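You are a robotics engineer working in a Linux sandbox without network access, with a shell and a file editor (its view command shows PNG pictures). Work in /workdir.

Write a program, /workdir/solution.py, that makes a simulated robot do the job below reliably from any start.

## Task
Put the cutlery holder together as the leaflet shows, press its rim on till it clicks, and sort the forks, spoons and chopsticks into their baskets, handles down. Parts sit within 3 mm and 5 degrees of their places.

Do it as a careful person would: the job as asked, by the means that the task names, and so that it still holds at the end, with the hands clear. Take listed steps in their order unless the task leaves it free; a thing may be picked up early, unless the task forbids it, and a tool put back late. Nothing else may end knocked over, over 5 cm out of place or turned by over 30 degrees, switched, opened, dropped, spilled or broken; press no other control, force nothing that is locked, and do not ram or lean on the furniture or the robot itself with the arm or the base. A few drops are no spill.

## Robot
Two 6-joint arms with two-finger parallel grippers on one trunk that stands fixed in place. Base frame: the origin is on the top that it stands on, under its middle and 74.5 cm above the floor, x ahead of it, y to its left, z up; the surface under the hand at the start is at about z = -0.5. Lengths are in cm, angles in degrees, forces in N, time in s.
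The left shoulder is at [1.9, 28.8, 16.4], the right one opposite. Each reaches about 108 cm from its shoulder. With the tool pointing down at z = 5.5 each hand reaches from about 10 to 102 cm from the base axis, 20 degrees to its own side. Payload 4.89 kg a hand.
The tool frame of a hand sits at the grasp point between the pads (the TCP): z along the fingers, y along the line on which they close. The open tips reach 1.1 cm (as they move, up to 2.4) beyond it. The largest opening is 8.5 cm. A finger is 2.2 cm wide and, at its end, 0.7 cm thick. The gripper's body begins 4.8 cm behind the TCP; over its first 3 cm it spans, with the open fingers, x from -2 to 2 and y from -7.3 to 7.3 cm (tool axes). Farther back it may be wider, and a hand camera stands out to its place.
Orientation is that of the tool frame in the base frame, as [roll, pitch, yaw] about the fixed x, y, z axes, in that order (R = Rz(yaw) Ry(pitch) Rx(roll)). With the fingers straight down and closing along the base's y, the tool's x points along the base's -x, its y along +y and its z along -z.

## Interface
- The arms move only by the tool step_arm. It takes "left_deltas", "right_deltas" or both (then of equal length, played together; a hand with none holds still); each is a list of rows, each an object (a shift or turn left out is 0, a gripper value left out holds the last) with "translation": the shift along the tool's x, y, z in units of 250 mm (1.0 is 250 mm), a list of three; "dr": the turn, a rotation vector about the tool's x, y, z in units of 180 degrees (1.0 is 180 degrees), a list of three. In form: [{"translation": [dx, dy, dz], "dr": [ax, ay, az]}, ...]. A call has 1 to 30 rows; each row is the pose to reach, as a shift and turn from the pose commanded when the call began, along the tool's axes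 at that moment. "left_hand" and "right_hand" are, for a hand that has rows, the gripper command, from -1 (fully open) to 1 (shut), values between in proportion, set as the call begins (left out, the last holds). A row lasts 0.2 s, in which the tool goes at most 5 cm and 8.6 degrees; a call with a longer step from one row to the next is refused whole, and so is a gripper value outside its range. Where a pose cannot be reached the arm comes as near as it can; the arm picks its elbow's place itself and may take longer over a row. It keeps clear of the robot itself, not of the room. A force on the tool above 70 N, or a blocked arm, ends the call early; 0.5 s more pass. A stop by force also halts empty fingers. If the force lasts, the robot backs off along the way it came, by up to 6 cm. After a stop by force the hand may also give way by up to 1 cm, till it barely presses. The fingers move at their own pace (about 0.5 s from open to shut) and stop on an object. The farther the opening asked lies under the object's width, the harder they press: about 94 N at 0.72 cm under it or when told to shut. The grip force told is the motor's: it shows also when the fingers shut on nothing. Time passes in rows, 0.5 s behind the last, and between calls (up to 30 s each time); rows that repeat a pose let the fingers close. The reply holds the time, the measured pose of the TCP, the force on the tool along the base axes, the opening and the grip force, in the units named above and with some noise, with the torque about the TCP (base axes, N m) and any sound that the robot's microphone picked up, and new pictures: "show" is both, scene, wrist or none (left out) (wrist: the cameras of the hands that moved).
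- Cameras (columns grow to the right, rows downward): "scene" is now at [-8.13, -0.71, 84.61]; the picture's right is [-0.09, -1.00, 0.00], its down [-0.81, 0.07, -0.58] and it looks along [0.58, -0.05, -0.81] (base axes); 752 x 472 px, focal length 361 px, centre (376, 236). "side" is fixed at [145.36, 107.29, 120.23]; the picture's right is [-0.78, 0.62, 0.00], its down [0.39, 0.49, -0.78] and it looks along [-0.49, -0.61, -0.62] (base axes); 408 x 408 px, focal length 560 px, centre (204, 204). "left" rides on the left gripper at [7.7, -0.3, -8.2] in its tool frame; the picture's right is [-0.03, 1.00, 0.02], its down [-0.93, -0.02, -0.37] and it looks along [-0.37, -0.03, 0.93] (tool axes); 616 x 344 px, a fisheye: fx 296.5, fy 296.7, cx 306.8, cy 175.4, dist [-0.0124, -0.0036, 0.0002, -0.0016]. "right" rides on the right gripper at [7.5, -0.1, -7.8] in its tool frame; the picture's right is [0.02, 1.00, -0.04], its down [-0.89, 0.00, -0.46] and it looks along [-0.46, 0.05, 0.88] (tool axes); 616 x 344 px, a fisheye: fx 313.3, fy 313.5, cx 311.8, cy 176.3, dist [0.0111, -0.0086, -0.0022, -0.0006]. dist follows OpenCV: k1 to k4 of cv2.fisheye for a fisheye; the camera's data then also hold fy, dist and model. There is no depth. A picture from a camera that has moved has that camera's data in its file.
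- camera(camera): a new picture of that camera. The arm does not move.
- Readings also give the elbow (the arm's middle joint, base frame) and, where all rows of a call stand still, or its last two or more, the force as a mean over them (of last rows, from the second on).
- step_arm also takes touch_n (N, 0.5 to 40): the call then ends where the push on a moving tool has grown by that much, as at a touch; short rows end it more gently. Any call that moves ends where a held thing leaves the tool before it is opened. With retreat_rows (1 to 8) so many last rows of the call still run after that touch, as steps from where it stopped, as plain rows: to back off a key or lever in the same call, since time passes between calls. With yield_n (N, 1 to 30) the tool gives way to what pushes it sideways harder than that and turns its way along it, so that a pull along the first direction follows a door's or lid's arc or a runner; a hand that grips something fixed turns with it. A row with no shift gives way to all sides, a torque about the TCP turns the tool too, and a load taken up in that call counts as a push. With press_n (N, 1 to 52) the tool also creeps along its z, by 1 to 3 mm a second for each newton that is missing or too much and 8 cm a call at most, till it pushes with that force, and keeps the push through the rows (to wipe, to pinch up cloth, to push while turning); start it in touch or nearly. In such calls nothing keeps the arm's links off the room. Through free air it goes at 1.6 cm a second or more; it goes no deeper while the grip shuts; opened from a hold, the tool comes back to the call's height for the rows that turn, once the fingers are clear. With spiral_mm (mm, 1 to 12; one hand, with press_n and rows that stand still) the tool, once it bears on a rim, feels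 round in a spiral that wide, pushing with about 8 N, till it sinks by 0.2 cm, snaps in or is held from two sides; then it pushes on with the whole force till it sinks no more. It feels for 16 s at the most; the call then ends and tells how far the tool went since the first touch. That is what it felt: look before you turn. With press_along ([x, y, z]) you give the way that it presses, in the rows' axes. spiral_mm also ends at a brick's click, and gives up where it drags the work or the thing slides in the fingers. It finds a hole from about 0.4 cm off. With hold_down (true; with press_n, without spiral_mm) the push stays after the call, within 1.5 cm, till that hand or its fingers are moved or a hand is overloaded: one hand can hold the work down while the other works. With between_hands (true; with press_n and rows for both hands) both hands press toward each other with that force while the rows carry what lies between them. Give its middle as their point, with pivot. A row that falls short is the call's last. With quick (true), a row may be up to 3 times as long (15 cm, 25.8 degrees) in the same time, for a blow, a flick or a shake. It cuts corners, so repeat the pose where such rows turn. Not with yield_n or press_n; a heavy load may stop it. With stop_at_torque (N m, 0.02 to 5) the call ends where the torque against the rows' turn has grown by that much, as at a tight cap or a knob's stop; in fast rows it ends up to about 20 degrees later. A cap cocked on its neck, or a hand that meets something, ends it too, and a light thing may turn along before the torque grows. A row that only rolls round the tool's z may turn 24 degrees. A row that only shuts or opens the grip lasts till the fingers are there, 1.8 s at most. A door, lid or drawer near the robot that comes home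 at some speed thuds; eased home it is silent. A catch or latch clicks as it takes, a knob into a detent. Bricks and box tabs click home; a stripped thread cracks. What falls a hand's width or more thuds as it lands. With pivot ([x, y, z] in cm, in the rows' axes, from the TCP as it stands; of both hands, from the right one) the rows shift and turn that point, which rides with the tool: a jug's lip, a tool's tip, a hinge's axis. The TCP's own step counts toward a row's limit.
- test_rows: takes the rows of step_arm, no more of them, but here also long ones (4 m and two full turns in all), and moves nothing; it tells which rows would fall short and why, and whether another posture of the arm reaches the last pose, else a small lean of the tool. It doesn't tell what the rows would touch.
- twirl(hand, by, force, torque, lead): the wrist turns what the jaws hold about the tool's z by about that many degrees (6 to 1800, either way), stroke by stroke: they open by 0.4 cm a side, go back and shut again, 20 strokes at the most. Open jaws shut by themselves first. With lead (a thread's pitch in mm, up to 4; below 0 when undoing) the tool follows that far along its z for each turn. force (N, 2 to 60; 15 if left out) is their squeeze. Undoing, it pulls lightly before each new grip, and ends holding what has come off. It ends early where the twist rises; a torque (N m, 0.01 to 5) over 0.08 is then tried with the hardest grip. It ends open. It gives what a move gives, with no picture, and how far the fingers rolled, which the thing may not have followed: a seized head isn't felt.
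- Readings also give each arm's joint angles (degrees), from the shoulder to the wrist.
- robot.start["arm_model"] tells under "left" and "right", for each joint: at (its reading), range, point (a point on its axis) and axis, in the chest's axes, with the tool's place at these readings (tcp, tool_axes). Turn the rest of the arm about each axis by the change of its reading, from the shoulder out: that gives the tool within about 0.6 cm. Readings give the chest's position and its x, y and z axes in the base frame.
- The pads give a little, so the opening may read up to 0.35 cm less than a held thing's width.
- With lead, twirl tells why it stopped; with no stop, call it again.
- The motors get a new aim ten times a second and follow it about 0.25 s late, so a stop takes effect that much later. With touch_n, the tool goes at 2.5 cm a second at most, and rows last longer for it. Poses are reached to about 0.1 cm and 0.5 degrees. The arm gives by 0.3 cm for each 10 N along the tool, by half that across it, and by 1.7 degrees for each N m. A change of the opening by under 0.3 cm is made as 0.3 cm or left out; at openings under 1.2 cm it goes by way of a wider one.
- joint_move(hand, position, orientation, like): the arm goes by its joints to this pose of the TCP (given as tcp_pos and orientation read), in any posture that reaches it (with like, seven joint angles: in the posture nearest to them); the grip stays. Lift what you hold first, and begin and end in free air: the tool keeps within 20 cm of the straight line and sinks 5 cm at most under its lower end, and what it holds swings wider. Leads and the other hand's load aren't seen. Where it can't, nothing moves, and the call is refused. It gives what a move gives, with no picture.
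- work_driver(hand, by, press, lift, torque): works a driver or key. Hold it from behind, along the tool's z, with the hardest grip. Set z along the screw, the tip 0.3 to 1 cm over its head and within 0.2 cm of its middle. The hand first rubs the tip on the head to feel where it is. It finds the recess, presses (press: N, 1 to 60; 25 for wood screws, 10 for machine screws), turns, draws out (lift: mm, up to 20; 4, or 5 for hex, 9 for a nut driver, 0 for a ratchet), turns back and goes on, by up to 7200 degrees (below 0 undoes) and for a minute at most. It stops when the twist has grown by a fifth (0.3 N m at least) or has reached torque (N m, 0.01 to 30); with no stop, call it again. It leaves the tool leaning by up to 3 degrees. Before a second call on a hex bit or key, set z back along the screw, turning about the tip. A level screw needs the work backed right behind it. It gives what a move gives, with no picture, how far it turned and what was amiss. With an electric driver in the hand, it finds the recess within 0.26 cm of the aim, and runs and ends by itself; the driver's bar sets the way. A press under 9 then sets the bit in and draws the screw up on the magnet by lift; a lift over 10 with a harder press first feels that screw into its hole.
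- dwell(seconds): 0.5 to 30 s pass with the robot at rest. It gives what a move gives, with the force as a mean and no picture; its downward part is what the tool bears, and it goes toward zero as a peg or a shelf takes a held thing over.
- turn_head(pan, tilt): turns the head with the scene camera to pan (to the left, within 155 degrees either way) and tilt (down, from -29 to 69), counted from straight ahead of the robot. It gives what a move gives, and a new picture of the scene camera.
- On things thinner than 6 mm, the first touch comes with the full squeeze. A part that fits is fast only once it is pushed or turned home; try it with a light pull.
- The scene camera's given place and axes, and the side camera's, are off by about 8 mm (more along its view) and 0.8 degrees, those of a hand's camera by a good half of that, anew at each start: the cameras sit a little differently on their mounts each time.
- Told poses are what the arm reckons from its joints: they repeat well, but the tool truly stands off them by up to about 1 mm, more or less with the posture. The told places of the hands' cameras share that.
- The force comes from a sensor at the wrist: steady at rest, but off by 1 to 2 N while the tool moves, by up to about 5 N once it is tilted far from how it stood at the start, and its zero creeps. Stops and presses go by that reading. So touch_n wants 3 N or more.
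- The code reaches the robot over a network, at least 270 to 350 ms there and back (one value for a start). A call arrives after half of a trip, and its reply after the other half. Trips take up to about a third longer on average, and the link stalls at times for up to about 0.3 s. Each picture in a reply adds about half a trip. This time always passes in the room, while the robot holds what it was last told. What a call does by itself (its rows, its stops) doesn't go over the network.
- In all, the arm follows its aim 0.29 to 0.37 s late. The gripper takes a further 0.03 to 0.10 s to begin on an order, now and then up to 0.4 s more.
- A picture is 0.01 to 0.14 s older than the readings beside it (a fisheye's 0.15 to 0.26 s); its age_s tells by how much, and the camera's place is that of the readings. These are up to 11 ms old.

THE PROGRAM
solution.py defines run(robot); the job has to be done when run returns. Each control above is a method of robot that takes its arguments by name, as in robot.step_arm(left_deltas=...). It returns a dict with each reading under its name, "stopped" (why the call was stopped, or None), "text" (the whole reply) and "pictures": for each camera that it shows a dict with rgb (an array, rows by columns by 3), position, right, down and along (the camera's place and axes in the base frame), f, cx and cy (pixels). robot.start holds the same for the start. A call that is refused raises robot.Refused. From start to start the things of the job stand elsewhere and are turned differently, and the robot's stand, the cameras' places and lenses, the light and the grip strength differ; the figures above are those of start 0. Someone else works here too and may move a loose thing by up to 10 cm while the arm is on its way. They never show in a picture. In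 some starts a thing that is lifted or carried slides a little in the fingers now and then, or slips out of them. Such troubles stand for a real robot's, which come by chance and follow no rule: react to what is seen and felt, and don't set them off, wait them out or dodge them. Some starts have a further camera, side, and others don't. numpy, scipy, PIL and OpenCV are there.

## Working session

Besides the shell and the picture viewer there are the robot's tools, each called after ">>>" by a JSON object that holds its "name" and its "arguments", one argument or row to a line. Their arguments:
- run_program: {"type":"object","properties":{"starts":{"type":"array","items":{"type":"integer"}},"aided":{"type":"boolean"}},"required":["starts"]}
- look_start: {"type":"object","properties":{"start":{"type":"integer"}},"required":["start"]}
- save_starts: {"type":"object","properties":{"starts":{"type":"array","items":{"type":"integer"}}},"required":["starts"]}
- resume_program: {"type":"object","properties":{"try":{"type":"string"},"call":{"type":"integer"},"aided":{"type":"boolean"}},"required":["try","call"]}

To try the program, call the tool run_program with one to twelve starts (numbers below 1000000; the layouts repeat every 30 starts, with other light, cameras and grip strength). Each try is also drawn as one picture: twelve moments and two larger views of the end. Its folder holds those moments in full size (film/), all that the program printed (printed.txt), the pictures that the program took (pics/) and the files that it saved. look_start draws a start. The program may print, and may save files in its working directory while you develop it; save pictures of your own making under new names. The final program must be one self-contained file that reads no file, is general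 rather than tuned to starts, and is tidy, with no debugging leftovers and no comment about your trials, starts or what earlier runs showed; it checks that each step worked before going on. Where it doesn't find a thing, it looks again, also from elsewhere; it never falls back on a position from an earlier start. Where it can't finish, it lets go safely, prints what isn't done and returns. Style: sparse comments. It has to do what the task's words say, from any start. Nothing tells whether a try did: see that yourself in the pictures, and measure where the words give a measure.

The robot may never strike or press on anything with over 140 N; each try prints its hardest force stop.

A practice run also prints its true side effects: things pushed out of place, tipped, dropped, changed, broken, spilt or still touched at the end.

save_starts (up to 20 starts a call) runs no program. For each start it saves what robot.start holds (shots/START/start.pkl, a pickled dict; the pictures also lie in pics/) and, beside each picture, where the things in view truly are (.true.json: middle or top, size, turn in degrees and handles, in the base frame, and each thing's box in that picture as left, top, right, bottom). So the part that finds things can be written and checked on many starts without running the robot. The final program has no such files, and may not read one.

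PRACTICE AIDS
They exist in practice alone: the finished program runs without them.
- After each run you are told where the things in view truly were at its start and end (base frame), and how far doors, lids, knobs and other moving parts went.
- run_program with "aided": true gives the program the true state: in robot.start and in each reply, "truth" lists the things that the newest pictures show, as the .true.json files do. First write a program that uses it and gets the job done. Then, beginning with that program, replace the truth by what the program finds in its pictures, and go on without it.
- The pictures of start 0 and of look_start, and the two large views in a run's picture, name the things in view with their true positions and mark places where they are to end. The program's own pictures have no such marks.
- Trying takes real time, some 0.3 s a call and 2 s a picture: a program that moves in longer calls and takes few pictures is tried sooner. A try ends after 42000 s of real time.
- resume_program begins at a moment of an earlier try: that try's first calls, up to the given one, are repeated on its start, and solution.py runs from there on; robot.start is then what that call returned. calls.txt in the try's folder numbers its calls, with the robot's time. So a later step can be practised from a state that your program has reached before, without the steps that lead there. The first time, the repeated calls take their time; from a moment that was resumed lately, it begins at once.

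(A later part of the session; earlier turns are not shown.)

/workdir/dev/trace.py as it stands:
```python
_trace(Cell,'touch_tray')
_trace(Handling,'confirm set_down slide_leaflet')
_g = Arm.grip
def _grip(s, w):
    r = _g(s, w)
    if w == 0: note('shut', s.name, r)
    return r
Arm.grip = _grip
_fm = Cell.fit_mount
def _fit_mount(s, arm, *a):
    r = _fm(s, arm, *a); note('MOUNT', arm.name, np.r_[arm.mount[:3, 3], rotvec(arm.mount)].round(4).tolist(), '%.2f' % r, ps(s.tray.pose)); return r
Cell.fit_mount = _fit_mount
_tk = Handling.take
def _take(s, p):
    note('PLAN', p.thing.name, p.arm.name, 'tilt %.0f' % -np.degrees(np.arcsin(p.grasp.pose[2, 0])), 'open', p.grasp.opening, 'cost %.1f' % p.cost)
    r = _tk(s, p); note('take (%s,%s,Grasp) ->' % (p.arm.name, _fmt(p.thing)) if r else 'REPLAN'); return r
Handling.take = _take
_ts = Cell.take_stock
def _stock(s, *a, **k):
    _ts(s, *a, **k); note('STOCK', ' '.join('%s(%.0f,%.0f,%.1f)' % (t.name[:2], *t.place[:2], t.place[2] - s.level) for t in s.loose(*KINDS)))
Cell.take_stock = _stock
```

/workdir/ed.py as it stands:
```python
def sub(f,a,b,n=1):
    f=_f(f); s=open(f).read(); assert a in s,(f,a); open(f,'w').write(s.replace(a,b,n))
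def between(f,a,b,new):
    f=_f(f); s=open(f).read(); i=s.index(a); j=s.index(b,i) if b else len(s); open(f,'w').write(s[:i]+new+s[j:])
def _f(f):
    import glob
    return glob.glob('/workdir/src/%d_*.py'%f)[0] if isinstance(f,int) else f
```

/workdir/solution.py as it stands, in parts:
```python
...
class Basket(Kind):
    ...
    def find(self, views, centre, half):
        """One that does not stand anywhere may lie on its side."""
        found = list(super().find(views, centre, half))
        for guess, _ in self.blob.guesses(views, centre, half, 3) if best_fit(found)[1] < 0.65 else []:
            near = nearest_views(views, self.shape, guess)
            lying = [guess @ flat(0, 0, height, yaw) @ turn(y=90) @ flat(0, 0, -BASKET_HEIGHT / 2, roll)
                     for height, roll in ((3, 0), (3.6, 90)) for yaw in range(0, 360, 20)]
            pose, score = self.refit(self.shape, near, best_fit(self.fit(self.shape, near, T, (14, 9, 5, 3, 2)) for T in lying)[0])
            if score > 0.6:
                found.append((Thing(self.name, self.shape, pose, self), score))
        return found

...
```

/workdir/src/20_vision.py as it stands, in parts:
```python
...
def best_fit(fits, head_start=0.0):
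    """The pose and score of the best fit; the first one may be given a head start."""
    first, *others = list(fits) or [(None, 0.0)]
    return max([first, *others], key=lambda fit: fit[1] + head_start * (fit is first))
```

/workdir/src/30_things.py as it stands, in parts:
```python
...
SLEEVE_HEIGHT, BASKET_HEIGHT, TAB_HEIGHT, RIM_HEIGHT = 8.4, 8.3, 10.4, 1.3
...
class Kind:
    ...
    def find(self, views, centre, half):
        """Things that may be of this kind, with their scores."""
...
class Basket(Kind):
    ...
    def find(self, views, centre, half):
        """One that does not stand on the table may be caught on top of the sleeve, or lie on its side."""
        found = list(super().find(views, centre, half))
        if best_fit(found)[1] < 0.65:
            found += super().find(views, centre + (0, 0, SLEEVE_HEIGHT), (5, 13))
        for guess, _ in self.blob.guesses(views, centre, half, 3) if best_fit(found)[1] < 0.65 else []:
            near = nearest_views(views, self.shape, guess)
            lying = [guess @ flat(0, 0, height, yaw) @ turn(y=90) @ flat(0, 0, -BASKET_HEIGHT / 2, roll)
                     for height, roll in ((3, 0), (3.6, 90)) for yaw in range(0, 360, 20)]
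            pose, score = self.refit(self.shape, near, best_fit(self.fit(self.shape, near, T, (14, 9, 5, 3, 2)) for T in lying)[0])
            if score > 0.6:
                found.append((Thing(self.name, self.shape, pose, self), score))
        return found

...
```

```bash
cd /workdir && cat src/40_arm.py src/55_grasps.py
```

```text
# ---------------------------------------------------------------- arms

class Trouble(Exception):
    """A step did not work."""


DOWN = turn(y=180)
WIDEST = 8.5
TUCKS = (0, -8, -16, -24, -32)
UPPER_ARM, FOREARM, WRIST_OFFSET, WRIST_LINK, HAND = 42.5, 39.2, 13.4, 10.0, 24.21
GIRTHS = np.repeat([5.5, 4.5, 5.5, 3.5], [3, 13, 3, 10])


def pointing(position, yaw, tilt=0.0):
    return flat(*position, yaw) @ turn(y=-tilt) @ DOWN


def tip_reach(width):
    """How far the finger tips lie beyond the TCP at this opening."""
    return np.sqrt(5.7 ** 2 - (width / 2 - 0.55) ** 2) - 3.27


def finger_boxes(width):
    tip = tip_reach(width)
    finger = [Box((-1.3, width / 2 - 0.1, tip - 4), (1.3, width / 2 + 1.5, tip + 0.2)),
              Box((-2.1, 0, -9), (2.1, max(6.5, width / 2 + 3.3), tip - 6)),
              Box((-2.1, width / 2, tip - 6), (2.1, width / 2 + 3.6, tip - 3.6))]
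    return finger + [box.at(turn(z=180)) for box in finger]


def hand_spheres(width):
    y, tip = width / 2, tip_reach(width)
    finger = [(x, y + 0.35, tip - z, 0.35) for x in (-0.78, 0, 0.78) for z in (0.33, 1.0)]
    finger += [(x, y + 0.65, tip - z, 0.65) for x in (-0.5, 0.5) for z in (1.35, 2.3, 3.2)]
    finger += [(x, y + 0.9, tip - 4.7, 1.0) for x in (-1, 1)]
    finger += [(0, y + 2.2, tip - 4.6, 1.3), (0, 0.65 * y + 4.0, tip / 2 - 5.7, 1.5), (0, 0.3 * y + 5.4, -7.3 - 0.3 * y, 1.7),
               (0, 0.3 * y + 1.4, -5.2, 2.2), (0, 2.8, -8, 2.6)]
    body = [(0, 0, z, 4.6) for z in (-12.5, -16, -20, -24, -27)] + [(8.1, 0, -10.1, 2.7), (5.2, 0, -11.6, 1.5), (-4, 0, -10, 3)]
    return np.vstack([finger, np.array(finger) * [1, -1, 1, 1], body])


def came_off(reply):
    return "left the tool" in (reply["stopped"] or "")


class Linkage:
    """The arm's geometry. Its angles are heading, lean, elbow, wrist pitch, wrist side angle and roll."""

    def __init__(self, base):
        self.base, self.inward = np.array(base, float), -np.sign(base[1])

    @staticmethod
    def plane(heading):
        c, s = np.cos(heading), np.sin(heading)
        return np.stack([c, s, 0 * c], -1), np.stack([-s, c, 0 * c], -1)

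    def angles(self, poses):
        x, z = poses[:, :3, 0], poses[:, :3, 2]
        wrist = poses[:, :3, 3] - HAND * z - self.base
        with np.errstate(invalid="ignore"):
            heading = np.arctan2(wrist[:, 1], wrist[:, 0])
            heading -= self.inward * np.arcsin(WRIST_OFFSET / np.hypot(wrist[:, 0], wrist[:, 1]))
            ahead, left = self.plane(heading)
            link = unit(np.cross(z, left))
            root = wrist - WRIST_LINK * link
            out, up = (root * ahead).sum(-1), root[:, 2]
            elbow = np.arccos((out ** 2 + up ** 2 - UPPER_ARM ** 2 - FOREARM ** 2) / (2 * UPPER_ARM * FOREARM))
        lean = np.arctan2(out, up) - np.arctan2(FOREARM * np.sin(elbow), UPPER_ARM + FOREARM * np.cos(elbow))
        pitch = np.arctan2(link[:, 2], (link * ahead).sum(-1))
        roll = np.arctan2((x * np.cross(link, z)).sum(-1), -(x * link).sum(-1))
        return np.degrees([heading, lean, elbow, pitch, np.arcsin((z * left).sum(-1).clip(-1, 1)), roll]).T

    @staticmethod
    def allows(angles, spare=0):
        heading, lean, elbow, pitch, side, roll = angles.T
        turns = np.array([heading, lean - 10, elbow - 87, lean + elbow + pitch - 103, side, roll]).T
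        return (abs(turns) < np.subtract([120, 75, 69, 160, 70, 173], spare)).all(-1)

    def joints(self, angles):
        """Elbow, forearm's end, wrist's root, and the tool's pose."""
        heading, lean, bend, pitch, side, roll = np.radians(angles).T[:, :, None]
        ahead, left = self.plane(heading[:, 0])
        up = np.array([0.0, 0.0, 1.0])
        elbow = self.base + UPPER_ARM * (np.sin(lean) * ahead + np.cos(lean) * up)
        end = elbow + FOREARM * (np.sin(lean + bend) * ahead + np.cos(lean + bend) * up)
        root = end + self.inward * WRIST_OFFSET * left
        link = np.cos(pitch) * ahead + np.sin(pitch) * up
        z = np.cos(side) * np.cross(left, link) + np.sin(side) * left
        x = np.sin(roll) * np.cross(link, z) - np.cos(roll) * link
        poses = np.tile(np.eye(4), (len(angles), 1, 1))
        poses[:, :3] = np.stack([x, np.cross(z, x), z, root + WRIST_LINK * link + HAND * z], -1)
        return elbow, end, root, poses

    def spheres(self, angles, carried):
        """Centres and radii that cover the links; `carried` are spheres in the tool's frame."""
        elbow, end, root, poses = self.joints(angles)
        inward = (root - end) / WRIST_OFFSET
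        wrist = poses[:, :3, 3] - HAND * poses[:, :3, 2]
        links = [(self.base + 4 * inward, self.base + 15.5 * inward, 3, 7.0),
                 (self.base + 13.8 * inward, elbow + 13.8 * inward, 13, 6.0), (elbow + 2 * inward, elbow + 15 * inward, 3, 7.0),
                 (elbow, end, 10, 7.0), (end - 1.5 * inward, root, 5, 5.2),
                 (1.2 * root - 0.2 * wrist, wrist, 4, 5.2)]
        held = np.einsum("nij,sj->nsi", poses[:, :3, :3], carried[:, :3]) + poses[:, None, :3, 3]
        centres = np.concatenate([np.linspace(a, b, n, axis=1) for a, b, n, _ in links] + [held], 1)
        return centres, np.concatenate([np.full(n, r) for _, _, n, r in links] + [carried[:, 3]])

    def sweep(self, a, b):
        """Poses on the way from one set of angles to another."""
        return self.joints(np.linspace(a, b, int(np.linalg.norm((b - a) * [0.7, 0.7, 0.5, 0.3, 0.3, 0.25])) + 2))[3]


class Arm:
    def __init__(self, cell, name):
        self.cell, self.name = cell, name
        start = cell.robot.start
        self.linkage = Linkage(np.add(start["chest position"], start["arm_model"][name]["point"][0]))
        self.lens = inv(self.pose) @ View(start["pictures"][name]).told
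        self.mount = np.eye(4)
        self.rest, self.outward_limit = self.pose, 0
        self.load = self.hold = self.held_width = self.source = None

    def reading(self, key):
        return np.array(self.cell.readings[f"{self.name}_{key}"], float)

    @property
    def pose(self):
        T = shift(*self.reading("tcp_pos"))
        T[:3, :3] = Rotation.from_euler("xyz", self.reading("orientation"), degrees=True).as_matrix()
        return T

    @property
    def width(self):
        return float(self.reading("width"))

    @property
    def other(self):
        return next(arm for arm in self.cell.arms if arm is not self)

    def outfit(self):
        """Spheres round the hand and its load."""
        points = apply(self.hold, self.load.shape.points()) if self.load else np.zeros((0, 3))
        return np.vstack([hand_spheres(self.width), np.c_[points, np.zeros(len(points))]])

    def clearance(self, poses, outfit=None, ignore=(), partner=None):
        """For each pose and obstacle the room between them; `partner` is a pose to assume for the other arm."""
        angles = self.linkage.angles(np.asarray(poses))
        outfit = self.outfit() if outfit is None else outfit
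        centres, radii = self.linkage.spheres(np.nan_to_num(angles), outfit)
        room = list((Boxes(self.cell.obstacles(ignore)).distances(centres) - radii).min(-1))
        own = np.linalg.norm(centres[:, :len(GIRTHS), None] - centres[:, None, -len(outfit):], axis=-1)
        own -= GIRTHS[:, None] + np.where(outfit[:, 3] > 0, outfit[:, 3], 2.0)
        partner = self.other.pose if partner is None else partner
        points, sizes = self.other.linkage.spheres(self.other.linkage.angles(partner[None]), self.other.outfit())
        apart = (cdist(centres.reshape(-1, 3), points[0]) - sizes).min(1).reshape(len(angles), -1) - radii
        return np.where(self.linkage.allows(angles), [*room, own.min((1, 2)), apart.min(1) - 1.5], -99.0).T

    def room(self, ways, width, ignore=()):
        """The least room along each of these rows of poses, with the other arm at rest unless it holds something."""
        ways = np.asarray(ways)
        room = np.full(len(ways), -99.0)
        angles = self.linkage.angles(ways.reshape(-1, 4, 4))
        ok = self.linkage.allows(angles, 3) & (-self.linkage.inward * angles[:, 0] < self.outward_limit)
        ok = ok.reshape(len(ways), -1).all(1)
        if ok.any():
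            each = self.clearance(ways[ok].reshape(-1, 4, 4), hand_spheres(width), ignore, None if self.other.load else self.other.rest)
            room[ok] = each.reshape(ok.sum(), -1).min(1)
        return room

    def brushes(self, boxes, poses):
        """For each pose, whether the shoulder or a long link would touch these boxes."""
        centres = self.linkage.spheres(np.nan_to_num(self.linkage.angles(poses)), np.zeros((0, 4)))[0]
        return (Boxes(boxes).distances(centres[:, :len(GIRTHS)]) - GIRTHS).min((0, 2)) < 1.2

    def size_up(self, obstacles):
        """Finds how far the arm can swing outward between the leaflet and the camera's post, and where it rests."""
        headings = np.arange(-21, 90, 3)
        angles = np.array([(-self.linkage.inward * heading, lean, 45, 0, 0, 0) for lean in TUCKS for heading in headings])
        centres, radii = self.linkage.spheres(angles, hand_spheres(0))
        room = (Boxes(obstacles).distances(centres) - radii).min((0, 2)).reshape(len(TUCKS), -1)
        self.outward_limit = headings[np.cumprod(room[:, 1:] > 0.3, axis=1).sum(1).max()] + 1
        comfort = room.clip(max=1.5) - abs(headings) / 20 - abs(np.add(TUCKS, 16))[:, None] / 40
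        self.rest = self.linkage.joints(angles)[3][comfort.argmax()]

    def effort(self, poses, start=None):
        angles = self.linkage.angles(np.array([self.pose if start is None else start, *poses]))
        effort = np.linalg.norm((angles[1:] - angles[0]) * [2, 2, 1.5, 1, 1, 0.7], axis=1)
        return np.where(self.linkage.allows(angles[1:]), effort, np.inf)

    def route(self, goal, margin):
        """A way to the goal that keeps clear of everything known, or None."""
        ends = np.array([self.pose, goal])
        first, last = self.linkage.angles(ends)
        outfit = self.outfit()
        room = self.clearance(ends, outfit)
        if room[1].min() < -0.5:
            return None
        needed = np.minimum(np.where(room > -99, room, margin).min(0) - 0.2, margin)
        detours = [[]]
        for lift in (3, 8, 14, 22):
            raised = ends.copy()
            raised[:, 2, 3] = ends[:, 2, 3].max() + lift
            above = self.linkage.angles(raised)
            detours += [above[:1], above[1:], above]
        for lean in TUCKS:
            for forearm in (105, 85):
                tucked = np.array([first, last])
                tucked[:, 1:3] = lean, forearm - lean
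                detours += [tucked, [detours[6][0], *tucked, detours[6][1]]]
        for spread in np.linspace(0.2, 1.5, 120):
            shares = np.sort(self.cell.random.random(2))[:, None]
            detours.append(first + shares * (last - first) + spread * self.cell.random.normal([0, -8, 0, 0, 0, 0], [15, 12, 12, 25, 20, 35], (2, 6)))
        for detour in detours:
            stops = np.array([first, *detour, last])
            if self.linkage.allows(stops[1:]).all():
                path = np.concatenate([self.linkage.sweep(a, b) for a, b in zip(stops, stops[1:])])
                if all((self.clearance(part, outfit) >= needed).all() for part in (path[1::6], path[1:])):
                    return path
        return None

    def step(self, poses, width=None, **options):
        back = inv(self.pose)
        options[f"{self.name}_deltas"] = [{"translation": (D[:3, 3] / 25).tolist(), "dr": (rotvec(D) / 180).tolist()}
                                          for D in back @ np.asarray(poses)]
        if width is not None:
            options[f"{self.name}_hand"] = float(np.clip(1 - 2 * width / WIDEST, -1, 1))
        reply = self.cell.call("step_arm", **options)
        if self.load and (self.width < self.held_width - 0.25 or came_off(reply)):
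            note('LOST', self.load.name, self.width, ps(self.pose))
            lost, self.load = self.load, None
            self.cell.things.remove(lost)
            raise Trouble(f"the {lost.name} slipped out of the fingers")
        if self.load and abs(self.width - self.held_width) > 0.05:
            self.held_width = self.width
            raise Trouble(f"the {self.load.name} slid in the fingers")
        return reply

    def follow(self, path, pace=4.2, **options):
        """Runs along a path at `pace` cm a row, easing in and out. False if something stopped it."""
        lengths = [max(d / pace, a / min(7.5, 1.5 + 1.5 * pace)) + 1e-6 for d, a in map(gap, path, path[1:])]
        times = np.r_[0, np.cumsum(lengths)]
        k = np.arange(int(times[-1]) + 3)
        speeds = np.minimum(1, np.minimum(k + 1, k[::-1] + 1) / 3)
        places = np.interp(np.cumsum(speeds) / speeds.sum() * times[-1], times, np.arange(len(path)))
        rows = [blend(path[int(p)], path[min(int(p) + 1, len(path) - 1)], p % 1) for p in places]
        for part in np.array_split(np.array(rows), (len(rows) + 22) // 23):
            reply = self.step(part, **options)
            if came_off(reply):
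                reached = np.argmin([sum(gap(self.pose, row)) for row in part])
                reply = self.step([*part[reached:], part[-1]], **options)
            if reply["stopped"]:
                return False
            distance, angle = gap(self.pose, part[-1])
            if distance > 0.7 or angle > 1.0:
                if distance > 3 or angle > 6:
                    raise Trouble(f"the {self.name} arm fell short")
                self.cell.call("dwell", seconds=0.5)
                self.step([part[-1]] * 2)
        return True

    def glide(self, goal, pace=2.0):
        if not self.follow(line(self.pose, goal), pace):
            raise Trouble(f"the {self.name} hand met something")

    def feel(self, goal, force=5.0, pace=0.5):
        """Moves straight toward the goal till it touches something. True if it did."""
        self.cell.call("dwell", seconds=0.5)
        return not self.follow(line(self.pose, goal), pace, touch_n=force)

    def go(self, goal):
        for margin, pace in ((2.0, 4.2), (0.2, 2.0)):
            path = self.route(goal, margin)
            if path is not None:
                if not self.follow(path, pace):
                    raise Trouble(f"the {self.name} arm met something")
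                return True
        return False

    def park(self):
        return gap(self.pose, self.rest)[0] < 1 or self.go(self.rest)

    def reach(self, goal):
        """Goes to the goal if there is a free way. The other arm makes room first."""
        if not self.other.load:
            self.other.park()
        return self.go(goal)

    def rise(self, height, pace=2.5):
        self.glide(shift(z=height) @ self.pose, pace)

    def press(self, force, rows=5, **options):
        """Pushes straight down."""
        return self.step([self.pose] * rows, press_n=force, press_along=(-self.pose[2, :3]).tolist(), **options)

    def travel(self, goal):
        if not self.reach(goal):
            raise Trouble(f"the {self.name} arm has no free way")

    def grip(self, width):
        if abs(self.width - width) > 0.15:
            self.step([self.pose] * 3, width)
        return self.width

    def picture(self):
        blinds = [box.at(arm.pose) for arm in self.cell.arms for box in finger_boxes(arm.width)]
        return View(self.cell.call("camera", camera=self.name)["pictures"][self.name], self.mount, blinds + self.cell.screens)

    def aim(self, eye, target, roll):
        """The tool's pose that puts the target in the middle of a picture taken from the eye."""
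        along = unit(np.subtract(target, eye))
        down = unit(np.cross(along, turn(z=roll)[:3, 1]) + 1e-6)
        camera = shift(*eye)
        camera[:3, :3] = Rotation.from_matrix(np.array([np.cross(down, along), down, along]).T).as_matrix()
        return camera @ inv(self.lens)

    def look(self, target, offsets, rolls=range(-180, 180, 30), near=None):
        """A picture of the target from the first of these offsets that can be reached, or None."""
        for offset in offsets:
            poses = np.array([self.aim(np.add(target, offset), target, roll) for roll in rolls])
            poses = poses[self.room(poses[:, None], self.width) > 0.5]
            for pose in poses[np.argsort(self.effort(poses, near) + 150 * poses[:, 2, 2])[:2]]:
                if self.reach(pose):
                    return self.picture()
        return None


# ---------------------------------------------------------------- grasps

class Grasp:
    """The tool's pose on a thing. One that is not `final` serves only to set the thing down elsewhere."""

    def __init__(self, point, yaw, tilt, width, opening, cost=0.0, final=True, roll=0):
        corner = np.copysign(1.1, tilt)
        self.pose = (flat(*point, yaw) @ turn(x=roll) @ shift(corner * (abs(tilt) / 45 - 1)) @ pointing((0, 0, 0), 0, tilt)
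                     @ shift(-corner, 0, -tip_reach(width)))
        self.point, self.width, self.opening, self.cost, self.final = point, width, opening, cost + abs(roll) / 4, final

    def suits(self, shape):
        return not isinstance(shape, Rod) or shape.point(self.point[0])[2] > 1.4 * (self.point[2] - 0.1)

    def slim(self):
        """The same, opened just enough to let go."""
        grasp = copy.copy(self)
        grasp.opening, grasp.cost = min(self.width + 0.8, WIDEST), 0.0
        return grasp


def sleeve_grasps():
    return [Grasp((0, 0, SLEEVE_HEIGHT - 2.5), yaw, tilt, 6.8, WIDEST, abs(tilt) / 20)
            for yaw in (90, -90) for tilt in (0, 20, -20, 40, -40)]


def basket_grasps():
    """By the tab; or by the body, which also serves to lift one that lies on its side."""
    grasps = [Grasp((0, 0, BASKET_HEIGHT + 0.3), yaw, tilt, 0.4, 3.0, abs(tilt) / 20)
              for yaw in (90, -90) for tilt in (0, 20, -20, 35, -35, 50, -50, 62, -62)]
    for yaw, width in ((0, 7.2), (180, 7.2), (90, 6.0), (-90, 6.0)):
        for tilt in range(-126, 127, 18):
            grasps += [Grasp((0, 0, BASKET_HEIGHT - (2.6 if abs(tilt) <= 90 else 4.5)), yaw + skew, tilt, width, min(width + 1.8, WIDEST),
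                             2 + abs(tilt) / 20 + abs(skew) / 3, False) for skew in ((0, 10, -10) if abs(tilt) > 50 else (0,))]
    return grasps


def rim_grasps():
    return [Grasp((x, y, 0.72), yaw, 0, 0.8, 3.0) for x in (-1.5, 1.5) for y in (-PITCH / 2, PITCH / 2) for yaw in (0, 180)]


def piece_grasps(rod, places, last_resorts):
    """The final ones point toward the handle's end, so that the hand leans down when the piece is upright."""
    grasps = []
    for cost, x in enumerate(places):
        for opening, extra in ((2.6, cost), (1.7, cost + 1.5)):
            for yaw, ahead in ((180, 1), (0, -1)):
                for tilt in (-55, -45, -35, -25, -12, 0, 12, 25, 35, 45):
                    final = tilt * ahead >= 25 and x - rod.spine[0, 0] > 8.5
                    grasps.append(Grasp((x, 0, 0.15), yaw, tilt, rod.width(x), opening, extra + abs(tilt) / 40, final))
    for x, opening, roll in last_resorts:
        point, width = (x, 0, 0.15 + (opening / 2 + 0.7) * np.radians(roll)), rod.width(x + np.linspace(-1, 1, 5)).max()
        grasps += [Grasp(point, yaw, tilt, width, opening, 5 + abs(tilt) / 40, False, lean)
                   for yaw in (0, 180) for tilt in (-55, -30, 0, 30) for lean in {roll, -roll}]
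    return grasps


GRASPS = {SLEEVE: sleeve_grasps(), RIM: rim_grasps(), **{basket: basket_grasps() for basket in BASKETS},
          CHOPSTICK: piece_grasps(CHOPSTICK.shape, (0.9, -1.8, 3.5), [(x, 1.2, 0) for x in (-10.4, -6.5, 0, 6.5, 10)]),
          SPOON: piece_grasps(SPOON.shape, (0.9, -3.5), [(-7.4, 2.0, 0), (-7.4, 2.0, 18), (0.6, 1.4, 0), (0.6, 1.5, 25), (5.5, 4.2, 0)]),
          FORK: piece_grasps(FORK.shape, (0.6, -3.5), [(-7.7, 2.0, 0), (-7.7, 2.0, 18), (0.3, 1.4, 0), (0.3, 1.5, 25), (4.8, 3.4, 0)])}
LEAFLET_GRASPS = [Grasp((-0.1, y, SHEET_HEIGHT - 3), yaw, tilt, 0.2, 5.0, abs(y) / 4 + abs(tilt) / 30)
                  for y in (0, 3, -3, 6, -6, 9, -9) for yaw in (90, -90) for tilt in (0, 20, -20, 35, -35, 50, -50)]
```

```bash
cd /workdir && cat src/50_cell.py src/25_search.py; cat build.sh dry.sh nt.sh ev.sh; ls dev
```

```text
# ---------------------------------------------------------------- the work place

def cone(distance, slant, bearings):
    return [turn(z=bearing)[:3, :3] @ turn(y=slant)[:3, 2] * distance for bearing in bearings]


class Cell:
    """The robot, and what it knows about the things round it."""

    def __init__(self, robot):
        self.robot, self.readings = robot, dict(robot.start)
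        self.random = np.random.default_rng(0)
        self.arms = [Arm(self, "left"), Arm(self, "right")]
        self.things, self.unknown, self.sounds = [], [], ""
        self.tray, self.leaflet, self.stage = None, None, TRAY

    def call(self, control, **arguments):
        try:
            reply = getattr(self.robot, control)(**arguments)
        except self.robot.Refused as refusal:
            raise Trouble(f"{control} was refused: {refusal}")
        self.readings.update(reply)
        self.sounds += str(reply.get("heard", ""))
        return reply

    @property
    def level(self):
        return self.tray.pose[2, 3]

    def obstacles(self, ignore=()):
        post, behind = Box((-12, -3.5, 0), (-4, 3.5, 95)), Box((-150, -150, -50), (-32, 150, 150))
        wall = Box((-150, -150, -50), (150, -70, 150), self.tray.pose)
        top = Box((-150, -150, -50), (150, 150, -MAT if "mat" in ignore else 0), self.tray.pose)
        away = [*ignore, *(arm.load for arm in self.arms)]
        boxes = [box.at(thing.pose) for thing in self.things if thing not in away for box in thing.shape.boxes]
        return [post, behind, wall, top, *self.unknown, *boxes]

    def set_leaflet(self, pose, way=()):
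        """The arms keep clear of the leaflet, and of the way that it is to go."""
        self.leaflet.pose = pose
        for arm in self.arms:
            arm.size_up(self.obstacles() + [box.at(stop) for stop in way for box in LEAFLET.boxes])

    def forget(self, kind, pose):
        self.things = [thing for thing in self.things if thing.kind is not kind or gap(thing.pose, pose)[0] > 2.5]

    def settle(self, kind, pose):
        """Notes that a thing of this kind is in its place on the holder."""
        self.forget(kind, pose)
        self.things.append(Thing(kind.name, kind.seated_shape, pose, kind, placed=True))
        self.stage = STAGES.get(kind, self.stage)

    @property
    def screens(self):
        return [] if self.stage is TRAY else [Box((-3.3, -11.7, 0), (3.3, 11.7, SLEEVE_HEIGHT), self.tray.pose)]

    def fit_holder(self, views, stage, seek=False):
        pieces = [(thing.shape, thing.pose) for thing in self.things if thing.placed and thing.kind in PIECES]
        pieces += [(arm.load.shape, arm.pose @ arm.hold) for arm in self.arms if arm.load]
        views = [view.behind([box.at(pose) for shape, pose in pieces for box in shape.boxes]) for view in views]
        fits = [stage.refit(stage.shape, views, self.tray.pose)]
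        if seek and fits[0][1] < 0.6:
            guesses = stage.stencil.guesses(views, self.tray.place, (12, 12), 6)
            fits += [stage.refit(stage.shape, views, guess) for guess, _ in guesses]
        return best_fit(fits, 0.1)

    def track_holder(self, views, stage=None, least=0.0):
        """Follows the holder as it looks at this stage, or else seeks it as it is known. False if it does not show."""
        pose, score = self.fit_holder(views, stage or self.stage, seek=stage is None)
        moved = displacement(TRAY.shape, self.tray.pose, pose)
        note('holder', ps(inv(self.tray.pose) @ pose), '%.2f' % score)
        if score < (0.48 if moved < 0.4 else (stage or self.stage).convincing):
            return False
        if moved > least:
            motion = pose @ inv(self.tray.pose)
            for thing in self.things:
                if thing.placed:
                    thing.pose = motion @ thing.pose
        return True

    def get_bearings(self):
        """Finds the tray and the leaflet, and sets the hand cameras right."""
        self.overview()
        self.unknown = [Box((-16, -65, 0), (30, 65, 11.5), self.tray.pose),
                        Box((-2, -SHEET_HALF - 3, 0), (2, SHEET_HALF + 3, SHEET_HEIGHT), self.leaflet.pose @ SHEET)]
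        first = max(self.arms, key=lambda arm: arm.linkage.inward * self.leaflet.pose[1, 3])
        self.set_leaflet(self.leaflet.pose)
        self.calibrate(first, touch=True)
        pose = self.measure_leaflet(first)
        self.unknown.pop()
        self.set_leaflet(pose)
        views = self.survey(first)
        self.calibrate(first.other, touch=False)
        self.take_stock(views + self.survey(first.other))
        self.unknown.pop()
        if any(len(self.loose(kind)) < kind.count for kind in KINDS):
            self.look_again(-130)

    def survey(self, arm, turn_by=0):
        side, views = -arm.linkage.inward, []
        arm.grip(WIDEST)
        for x, y, height in ((4, 6, 42), (9, 31, 34), (-7, 36, 40)):
            offsets = cone(height, 20, [turn_by * side]) if turn_by else []
            offsets += cone(height, 10, [180]) + cone(height, 25, [-90 * side, 180]) + cone(height + 5, 40, [-90 * side, -135 * side])
            views.append(arm.look(apply(self.tray.pose, (x, side * y, 0)), offsets))
        return [view for view in views if view]

    def look_again(self, turn_by):
        self.unknown.append(Box((-16, -65, 0), (30, 65, 11.5), self.tray.pose))
        try:
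            views = [view for arm in self.arms for view in self.survey(arm, turn_by)]
        finally:
            self.unknown.pop()
        self.track_holder(nearest_views(views, TRAY.shape, shift(z=10) @ self.tray.pose, 2), least=0.5)
        self.take_stock(views, least=0.46)

    def wanted(self, kind):
        return kind.count - sum(thing.kind is kind and thing.placed for thing in self.things)

    def loose(self, *kinds):
        return [thing for thing in self.things if thing.kind in kinds and not thing.placed]

    def take_stock(self, views, least=1.0):
        """Lists the loose things anew. Where a kind is lacking, known things stay on the list, and then doubtful finds count too."""
        known = self.loose(*KINDS)
        self.things = [thing for thing in self.things if thing not in known]
        found = [find for kind in KINDS if self.wanted(kind) for find in kind.find(views, self.tray.place, (32, 62))]
        found = sorted((find for find in found if (Boxes(self.screens).distances(find[0].middle) > 0).all()), key=lambda find: -find[1])
        sure = [thing for thing, score in found if score > thing.kind.convincing]
        for thing in sure + known + [thing for thing, score in found if score > least]:
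            rivals = self.loose(thing.kind, LOOKALIKES.get(thing.kind, thing.kind))
            taken = any((abs(apply(inv(rival.pose), thing.place)[:2]) < (12, 0.6)).all() for rival in rivals)
            if not taken and len(self.loose(thing.kind)) < self.wanted(thing.kind):
                self.things.append(thing)

    def overview(self):
        for arm in self.arms if self.tray else ():
            arm.park()
        view = View(self.call("camera", camera="scene")["pictures"]["scene"])
        for pan in (0, 15, -15, None):
            guess, score = best_fit(TRAY.stencil.guesses([view], np.array([50, 0, 0.3]), (22, 32), 1))
            if score > 0.25:
                tray = refine(TRAY.shape, [view], guess, reaches=(4, 3, 2))[0]
                leaflet, score = best_fit(refine(LEAFLET_FROM_ABOVE, [view], tray @ shift(-16.5, y, -MAT), (5, 5, 1, 0, 0, 10), (10, 6, 4, 3))
                                          for y in range(-15, 16, 3))
                if score > 0.2:
                    leaflet[2, 3] = tray[2, 3] - MAT
                    self.tray, self.leaflet = Thing("tray", TRAY.shape, tray, TRAY, placed=True), Thing("leaflet", LEAFLET, leaflet)
                    self.things = [self.tray, self.leaflet]
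                    return
            if pan is not None:
                view = View(self.call("turn_head", pan=pan, tilt=58)["pictures"]["scene"])
        raise Trouble("the tray and the leaflet were not found")

    def calibrate(self, arm, touch):
        """Finds how the camera sits on the hand, from pictures of the tray taken all round."""
        side, yaw = -arm.linkage.inward, yaw_of(self.tray.pose)
        views = []
        for x, y, z, swing, tilt in ((-4, 0, 25, 0, 0), (-2, 5, 22, 70, 0), (-1, -3, 16, 110, -20), (-3, 0, 16, 155, 0),
                                     (2, 3, 17, 150, 30), (0, 6, 16, 90, 30), (-1, 0, 15, 20, 25), (-2, 0, 15, 0, 0)):
            pose = pointing(apply(self.tray.pose, (x, side * y, z)), yaw - side * swing, tilt)
            if arm.reach(pose):
                views.append(arm.picture())
        if len(views) < 4:
            raise Trouble(f"the {arm.name} camera cannot get round the tray")
        if touch:
            self.tray.pose = best_fit(TRAY.stencil.guesses(views[:1], self.tray.pose[:3, 3], (6, 6), 1) + [(self.tray.pose, 0.1)])[0]
            self.fit_mount(arm, views, 0.5)
            self.tray.pose[2, 3] = self.touch_tray(arm) - TRAY_FLOOR
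        if self.fit_mount(arm, views, 0.0) < 0.5:
            raise Trouble(f"the {arm.name} camera's pictures of the tray do not agree")

    def fit_mount(self, arm, views, height_slack):
        start, x = self.tray.pose, np.zeros(10)
        slack = np.array([0.5, 0.5, 1.0, 0.6, 0.6, 0.6, 2, 2, height_slack, 5])

        def arrange(x):
            arm.mount, self.tray.pose = twist((x * slack)[:6]), start @ flat(*(x * slack)[6:])
            for view in views:
                view.pose = view.told @ arm.mount

        def residuals(x):
            arrange(x)
            return np.concatenate([misses(view, self.tray.pose, f) * weights(f) for view, f in zip(views, found)] + [0.3 * x])

        for reach in (16, 12, 8, 4, 3, 2):
            arrange(x)
            found = [TRAY.shape.match(view, self.tray.pose, reach) for view in views]
            x = least_squares(residuals, x, loss="cauchy", f_scale=0.3 * reach).x
        arrange(x)
        return agreement(TRAY.shape, views, self.tray.pose)

    def touch_tray(self, arm):
        """The height of the tray's floor, by touch."""
        floor = pointing(apply(self.tray.pose, (0, 0, TRAY_FLOOR + tip_reach(0))), yaw_of(self.tray.pose))
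        arm.travel(shift(z=13) @ floor)
        arm.grip(0)
        height = None
        if not arm.feel(shift(z=1.2) @ floor, 6) and arm.feel(shift(z=-1.2) @ floor, 4, 0.15):
            height = arm.pose[2, 3] - tip_reach(0)
        arm.glide(shift(z=13) @ floor, 3)
        arm.grip(WIDEST)
        if height is None:
            raise Trouble("the tray's floor is not where it was seen")
        return height

    def measure_leaflet(self, arm):
        views, side = [], -arm.linkage.inward
        for bearings in ((0, 15, 30), (40, 25, -20), (-15, 55)):
            middle = apply(self.leaflet.pose @ SHEET, (0, 0, 14))
            view = arm.look(middle, cone(42, 42, side * np.array(bearings)), (-120, -90, -60, 60, 90, 120, 150, -150))
            views += [view] if view else []
            if len(views) > 1:
                start = flat(*self.leaflet.pose[:2, 3], self.level - MAT, yaw_of(self.leaflet.pose))
                pose, score = best_fit(refine(LEAFLET, views, start @ shift(x, y), reaches=(16, 10, 5, 3))
                                       for x in (-2, 0, 2) for y in (-6, -3, 0, 3, 6))
                if score > 0.3:
                    return pose
        raise Trouble("the leaflet's place is not clear")


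def level_grid(half_x, half_y, cell):
    x, y = (np.arange(-round(half / cell), round(half / cell) + 1) * cell for half in (half_x, half_y))
    return np.stack(np.broadcast_arrays(x[:, None], y[None], 0.0), -1)


class Stencil:
    """Seeks a footprint in pictures as seen from straight above, at the footprint's level."""

    def __init__(self, footprint, level, feature, yaws, halo=0.8, cell=0.25):
        self.level, self.feature, self.yaws, self.cell = level, feature, yaws, cell
        x, y, _ = level_grid(16, 16, 0.1).transpose(2, 0, 1)
        inside = footprint(x, y)
        around = (cv2.distanceTransform(np.uint8(~inside), cv2.DIST_L2, 5) < halo * 10) & ~inside
        self.radius = np.hypot(x, y)[around].max()
        sector = np.round(np.arctan2(y / y[around].max(), x / x[around].max()) * 2 / np.pi) % 4
        parts = [(inside, around)] + [(inside & (sector == k), around & (sector == k)) for k in range(4)]
        self.whole, *self.parts = [cv2.GaussianBlur(np.float32(a / a.sum() - b / b.sum()), (0, 0), 4 * cell) * (10 * cell) ** 2
                                   for a, b in parts]

    def guesses(self, views, centre, half, count):
        """The likeliest poses round a point of the surface, each with its score."""
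        points = level_grid(half[0] + self.radius + 1, half[1] + self.radius + 1, self.cell) + centre + [0, 0, self.level]
        plan, cover = np.zeros((2, *points.shape[:2]), np.float32)
        for view in views:
            seen = cv2.resize(np.float32(view.sees(points[::3, ::3])), plan.shape[::-1]) > 0.9
            weight = seen * (40 / np.linalg.norm(points - view.eye, axis=-1)) ** 6
            rgb = view.sample(view.project(points), cv2.GaussianBlur(view.rgb, (0, 0), 0.6)).clip(0) + 4
            plan += weight * self.feature(rgb)
            cover += weight
        plan /= cover + 1e-9
        grid = level_grid(self.radius, self.radius, self.cell)

        def turned(kernel, yaw):
            return cv2.remap(kernel, np.float32(apply(turn(z=-yaw), grid)[..., 1::-1] * 10 + 160), None, cv2.INTER_LINEAR)

        best, best_yaw = np.full(plan.shape, -9, np.float32), np.zeros(plan.shape)
        for yaw in self.yaws:
            score = cv2.filter2D(plan, -1, turned(self.whole, yaw))
            best_yaw[score > best] = yaw
            best = np.maximum(best, score)
        peaks = (best == cv2.dilate(best, np.ones((7, 7)))) & (abs(points - centre)[..., :2] <= half).all(-1)
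        found, r = [], len(grid) // 2
        for i, j in np.argwhere(peaks)[np.argsort(-best[peaks])[:60]]:
            scores = [(plan[i - r:i + r + 1, j - r:j + r + 1] * turned(part, best_yaw[i, j])).sum() for part in self.parts]
            found.append((flat(*points[i, j, :2], centre[2], best_yaw[i, j]), (best[i, j] + min(scores)) / 2))
        return sorted(found, key=lambda guess: -guess[1])[:count]
#!/bin/bash
# build.sh final | dev [extra.py]
cd /workdir
cat src/*.py > solution.py
if [ "$1" != final ]; then
  [ -n "$2" ] && cat "$2" >> solution.py
  sed -e '/^TRACE$/{r dev/trace.py' -e 'd}' dev/rec.py >> solution.py
fi
python -c "import ast;ast.parse(open('/workdir/solution.py').read())" && wc -l solution.py
#!/bin/bash
export OMP_NUM_THREADS=1 OPENBLAS_NUM_THREADS=1; cd /workdir
echo ${@:-$(seq 0 29)} | xargs -n 1 -P 2 timeout 250 python dry.py | sort -n > v/dry.txt
grep -c . v/dry.txt; grep -E 'TROUBLE|HIT|LIMIT' v/dry.txt | sed -E 's/^([0-9]+) .*( [^ ]+ [^ ]+ \[from)/\1 ..\2/' | cut -c1-400
grep -oE '^[0-9]+|SLIDE[^ ]*|cpu.*' v/dry.txt | tr '\n' ' '
#!/bin/bash
# nt.sh run [from-pattern]
sed -n "/${2:-STOCK}/,\$p" /workdir/runs/$1/notes.txt | grep -v '^    ' | sed -e 's/  */ /g' -e 's/\[ /[/g' -e 's/stopped in row [0-9]* //' -e 's/ -> None//' -e 's/; the commanded pose is now the measured one//' | grep -v "TEXT hardest" | sed -e "s, / hardest press.*so far: [0-9]*,," | cut -c1-200
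#!/bin/bash
# ev.sh run [before]: what led to each retry
./nt.sh $1 | grep -v "touch$\|STOCK\|File\|Traceback\|left the tool$" | grep -B${2:-3} "RETRY" | sed -e 's/(View\(,View\)*)//' -e 's/TROUBLE.*/T/' -e 's/,Grasp) ->//' -e 's/chopstick/ch/' | cut -c1-${3:-100}
base0.py
e1.py
e2.py
e3.py
e4.py
e5.py
rec.py
trace.py
```

```bash
cd /workdir && cat > /tmp/e.py <<'EOF'
from ed import *
sub(30, '''        """One that does not stand on the table may be caught on top of the sleeve, or lie on its side."""
        found = list(super().find(views, centre, half))
        if best_fit(found)[1] < 0.65:
            found += super().find(views, centre + (0, 0, SLEEVE_HEIGHT), (5, 13))
''', '''        """One that does not stand anywhere may lie on its side."""
        found = list(super().find(views, centre, half))
''')
EOF
PYTHONPATH=/workdir python /tmp/e.py && ./build.sh dev && timeout 570 ./dry.sh
```

```text
1936 solution.py
30
1 .. foR0>foL35 foR-48 [from [[ -25.   -5.  131.   16.    4. -135.]] leaflet 0.6 to [[ -30.   33.  151.   56.   21. -164.]] leaflet 0.5] TROUBLE the right arm has no free way ['place_piece', 'fetch', 'take', 'take', 'tr', 'travel'] | 1127s cpu 13
19 slR0 HIT-1.1/29.0@park grR0 blR0 reL0 riL0 chR35! chR35! chR25! chR25! spR45! spR-55! spR12>spR45! SLIDE-11 spL25 foL-25 foL25 foR12>foL25 foR12>foL25 SLIDE+11 | 1128s cpu 12
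0 cpu 9 1 cpu 13 2 cpu 10 3 SLIDE-11 SLIDE+11 cpu 19 4 cpu 8 5 cpu 11 6 SLIDE-11 SLIDE+11 cpu 19 7 SLIDE-8 SLIDE-8 SLIDE+8 SLIDE+8 cpu 13 8 cpu 11 9 SLIDE+11 SLIDE-11 cpu 14 10 SLIDE-6 SLIDE+6 cpu 17 11 cpu 15 12 cpu 10 13 cpu 16 14 SLIDE-11 SLIDE+11 cpu 14 15 SLIDE+6 SLIDE-6 cpu 16 16 SLIDE+11 SLIDE-11 cpu 14 17 cpu 10 18 cpu 22 19 SLIDE-11 SLIDE+11 cpu 12 20 SLIDE-6 SLIDE+6 cpu 15 21 SLIDE-11 SLIDE+11 cpu 18 22 cpu 8 23 cpu 11 24 cpu 5 25 cpu 9 26 cpu 18 27 SLIDE-6 SLIDE+6 cpu 14 28 cpu 12 29 SLIDE+11 SLIDE-11 cpu 12 
```

```bash
cd /workdir && grep '^1 ' v/dry.txt; cat dry.py; cat dev/rec.py dev/trace.py
```

```text
1 slR0 grR0 blL0 reR-20 riR0 chL-55 chL-55 chR12>chR-55 chR12>chR-55 spL25 spL25 spR-12>spL45 spR0>spL35 foL25 foL-55 foR0>foL35 foR-48 [from [[ -25.   -5.  131.   16.    4. -135.]] leaflet 0.6 to [[ -30.   33.  151.   56.   21. -164.]] leaflet 0.5] TROUBLE the right arm has no free way ['place_piece', 'fetch', 'take', 'take', 'tr', 'travel'] | 1127s cpu 13
# kinematic dry run: no pictures, ideal execution
from feas import *
import traceback
import builtins; builtins.note=lambda *a:None
class Fake(FR):
    def __init__(s,i): super().__init__(i); s.n=0; s.t=0
    def dwell(s,**k): return {}
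    def step_arm(s,**k):
        r={'stopped':None,'text':'','heard':'snap'}; s.n+=1
        for a in s.cell.arms:
            rows=k.get(a.name+'_deltas')
            if not rows: continue
            s.t+=.2*len(rows)+.9
            Ts=[a.pose@twist(np.r_[np.array(d['translation'])*25,np.array(d['dr'])*180]) for d in rows]; T=Ts[-1]
            assert len(rows)<=30 and all(gap(A,B)[0]<=5 and gap(A,B)[1]<=8.6 for A,B in zip([a.pose]+Ts,Ts))
            if 'touch_n' not in k:
                ang=a.linkage.angles(np.array(Ts))
                if not a.linkage.allows(ang).all(): OUT.append('LIMIT@'+traceback.extract_stack()[-6].name)
                else:
                    c,rad=a.linkage.spheres(ang,a.outfit()); d=(Boxes([b.at(s.cell.leaflet.pose) for b in LEAFLET.boxes]).distances(c)-rad).min()
                    o=a.clearance(Ts)[:,-1].min()
                    if (d<-.3 and a.width!=.2) or o<-.5: OUT.append('HIT%.1f/%.1f@%s'%(d,o,traceback.extract_stack()[-6].name))
            r[a.name+'_tcp_pos']=T[:3,3]; r[a.name+'_orientation']=Rotation.from_matrix(T[:3,:3]).as_euler('xyz',degrees=True)
            if a.name+'_hand' in k: r[a.name+'_width']=(1-k[a.name+'_hand'])*4.25 or s.w
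        return r
OUT=[]
class FV:
    project=lambda s,p:p
    sample=lambda s,p:np.full(p.shape,200.)
Arm.picture=lambda s:FV()
Cell.track_holder=lambda *a,**k:True
Cell.fit_holder=lambda s,*a,**k:(s.tray.pose,1)
Basket.is_filled=lambda *a:True
Kind.sits_at=Basket.sits_at=lambda s,v,p:len(v)>0
_fe=Arm.feel
def fe(s,g,force=5,pace=.5):
    if force==6 and s.load: _fe(s,shift(z=.5)@g); return True
    if traceback.extract_stack()[-2].name=='press_rim': _fe(s,shift(z=.6)@g); return True
    return _fe(s,g,force,pace)
Arm.feel=fe
Handling.confirm=lambda *a,**k:1
def cl(s,arm,v):
    if len(v)==1 and isinstance(arm.load.kind,Piece): OUT[-1]+='!'
def ch(s,arm,v):
    if os.environ.get('CH'): OUT[-1]+='h%d'%len(s.view_holder(arm,SEATS[1])); arm.park() or OUT.append('TROUBLE-park')
Job.check_holder=ch
Handling.check_load=cl
import dbg
dbg.refine=lambda shape,views,T,*a,**k:(T,1.0 if views else 0)
_ml=Cell.measure_leaflet
def ml(s,*a): _ml(s,*a); return s.leaflet.pose
Cell.measure_leaflet=ml
_sl=Handling.slide_leaflet
def sl(s,g): OUT.append('SLIDE%+.0f'%(g[1,3]-s.cell.leaflet.pose[1,3])); s.cell.robot.w=.2; _sl(s,g)
Handling.slide_leaflet=sl
_t=Handling.take
def take(s,p):
    s.cell.robot.w=p.grasp.width; OUT.append('%s%s%d'%(p.thing.name[:2],p.arm.name[0].upper(),-round(np.degrees(np.arcsin(p.grasp.pose[2,0]))))); return _t(s,p)
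Handling.take=take
def att(s,step,check):
    try: step(),check() or OUT.append('TROUBLE-check')
    except Trouble as e: OUT.append('TROUBLE %s %s'%(e,[f.name for f in traceback.extract_tb(e.__traceback__)][1:])); raise
Job.attempt=att
dbg.print=lambda t:OUT.append('TROUBLE'+t) if 'tidied' in t else 0
_d=Handling.set_down
def sd(s,arm,*a): OUT[-1]+='>'; return _d(s,arm,*a)
Handling.set_down=sd
Cell.get_bearings=lambda s:None
if os.path.exists('dry_extra.py'): exec(open('dry_extra.py').read())
for i in map(int,sys.argv[1:]):
    c=world(i); c.robot=Fake(i); c.robot.cell=c; OUT.clear(); t0=time.time()
    try: Job(c).do()
    except Trouble as e: OUT.append('TROUBLE %s %s'%(e,[f.name for f in traceback.extract_tb(e.__traceback__)][2:]))
    print(i,' '.join(OUT).replace('> ','>'),'| %ds cpu %d'%(c.robot.t,time.time()-t0),flush=True)


# ---- development only
import pickle as _pk, traceback as _tb, time as _tm
np.set_printoptions(suppress=True, precision=2, linewidth=170)
_LOG = []
def ps(T): return 'None' if T is None else '%s%s' % (T[:3, 3].round(2), rotvec(T).round(1))
_NOTES = []
def note(*a): _NOTES.append('#%d ' % len(_LOG) + ' '.join(map(str, a)))
class _Rec:
    def __init__(s, robot): s._r = robot; s.start = robot.start; s.Refused = robot.Refused
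    def __getattr__(s, n):
        def f(**k):
            try: r = getattr(s._r, n)(**k)
            except s.Refused as e:
                _LOG.append((n, k, str(e))); note('REFUSED', e); raise
            c = dict(r); c['pictures'] = {a: {x: y for x, y in p.items() if x != 'rgb'} for a, p in (r.get('pictures') or {}).items()}
            _LOG.append((n, k, c))
            extra = [l for l in r['text'].split('\n') if l and not l.startswith(('left', 'right', 'clock', 'chest', 'head', 'taken', 'truth'))]
            if extra: note('TEXT', ' / '.join(extra).replace("the force on the tool changed by as much as was asked; the commanded pose now lies on the row's line, as far along as the tool got", 'touch')[:300])
            return r
        return f
def _fmt(x):
    if isinstance(x, np.ndarray) and x.shape == (4, 4): return ps(x)
    if isinstance(x, (list, tuple)): return '(' + ','.join(map(_fmt, x[:6])) + ')'
    if isinstance(x, (float, np.floating)): return '%.2f' % x
    if hasattr(x, 'name'): return x.name + (ps(x.pose) if isinstance(x, Thing) else '')
    return str(x)[:80] if isinstance(x, (str, int, np.ndarray, np.bool_, type(None))) else type(x).__name__
def _trace(cls, names):
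    for n in names.split():
        if not hasattr(cls, n): continue
        def mk(n, f):
            def g(s, *a, **k):
                try: r = f(s, *a, **k)
                except Trouble as e: note(n, _fmt(a), 'TROUBLE', e); raise
                note(getattr(s, 'name', ''), n, _fmt(a), '->', _fmt(r)); return r
            return g
        setattr(cls, n, mk(n, getattr(cls, n)))
TRACE
_run = run
def run(robot):
    t = _tm.time(); c = _tm.process_time()
    try: _run(_Rec(robot))
    except Exception: print(_tb.format_exc().splitlines()[-1]); note(_tb.format_exc())
    finally:
        _pk.dump((robot.start, _LOG), open('log.pkl', 'wb')); open('notes.txt', 'w').write('\n'.join(_NOTES) + '\n')
        print('real %.0f s, cpu %.0f s' % (_tm.time() - t, _tm.process_time() - c))
_trace(Cell,'touch_tray')
_trace(Handling,'confirm set_down slide_leaflet')
_g = Arm.grip
def _grip(s, w):
    r = _g(s, w)
    if w == 0: note('shut', s.name, r)
    return r
Arm.grip = _grip
_fm = Cell.fit_mount
def _fit_mount(s, arm, *a):
    r = _fm(s, arm, *a); note('MOUNT', arm.name, np.r_[arm.mount[:3, 3], rotvec(arm.mount)].round(4).tolist(), '%.2f' % r, ps(s.tray.pose)); return r
Cell.fit_mount = _fit_mount
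_tk = Handling.take
def _take(s, p):
    note('PLAN', p.thing.name, p.arm.name, 'tilt %.0f' % -np.degrees(np.arcsin(p.grasp.pose[2, 0])), 'open', p.grasp.opening, 'cost %.1f' % p.cost)
    r = _tk(s, p); note('take (%s,%s,Grasp) ->' % (p.arm.name, _fmt(p.thing)) if r else 'REPLAN'); return r
Handling.take = _take
_ts = Cell.take_stock
def _stock(s, *a, **k):
    _ts(s, *a, **k); note('STOCK', ' '.join('%s(%.0f,%.0f,%.1f)' % (t.name[:2], *t.place[:2], t.place[2] - s.level) for t in s.loose(*KINDS)))
Cell.take_stock = _stock
```

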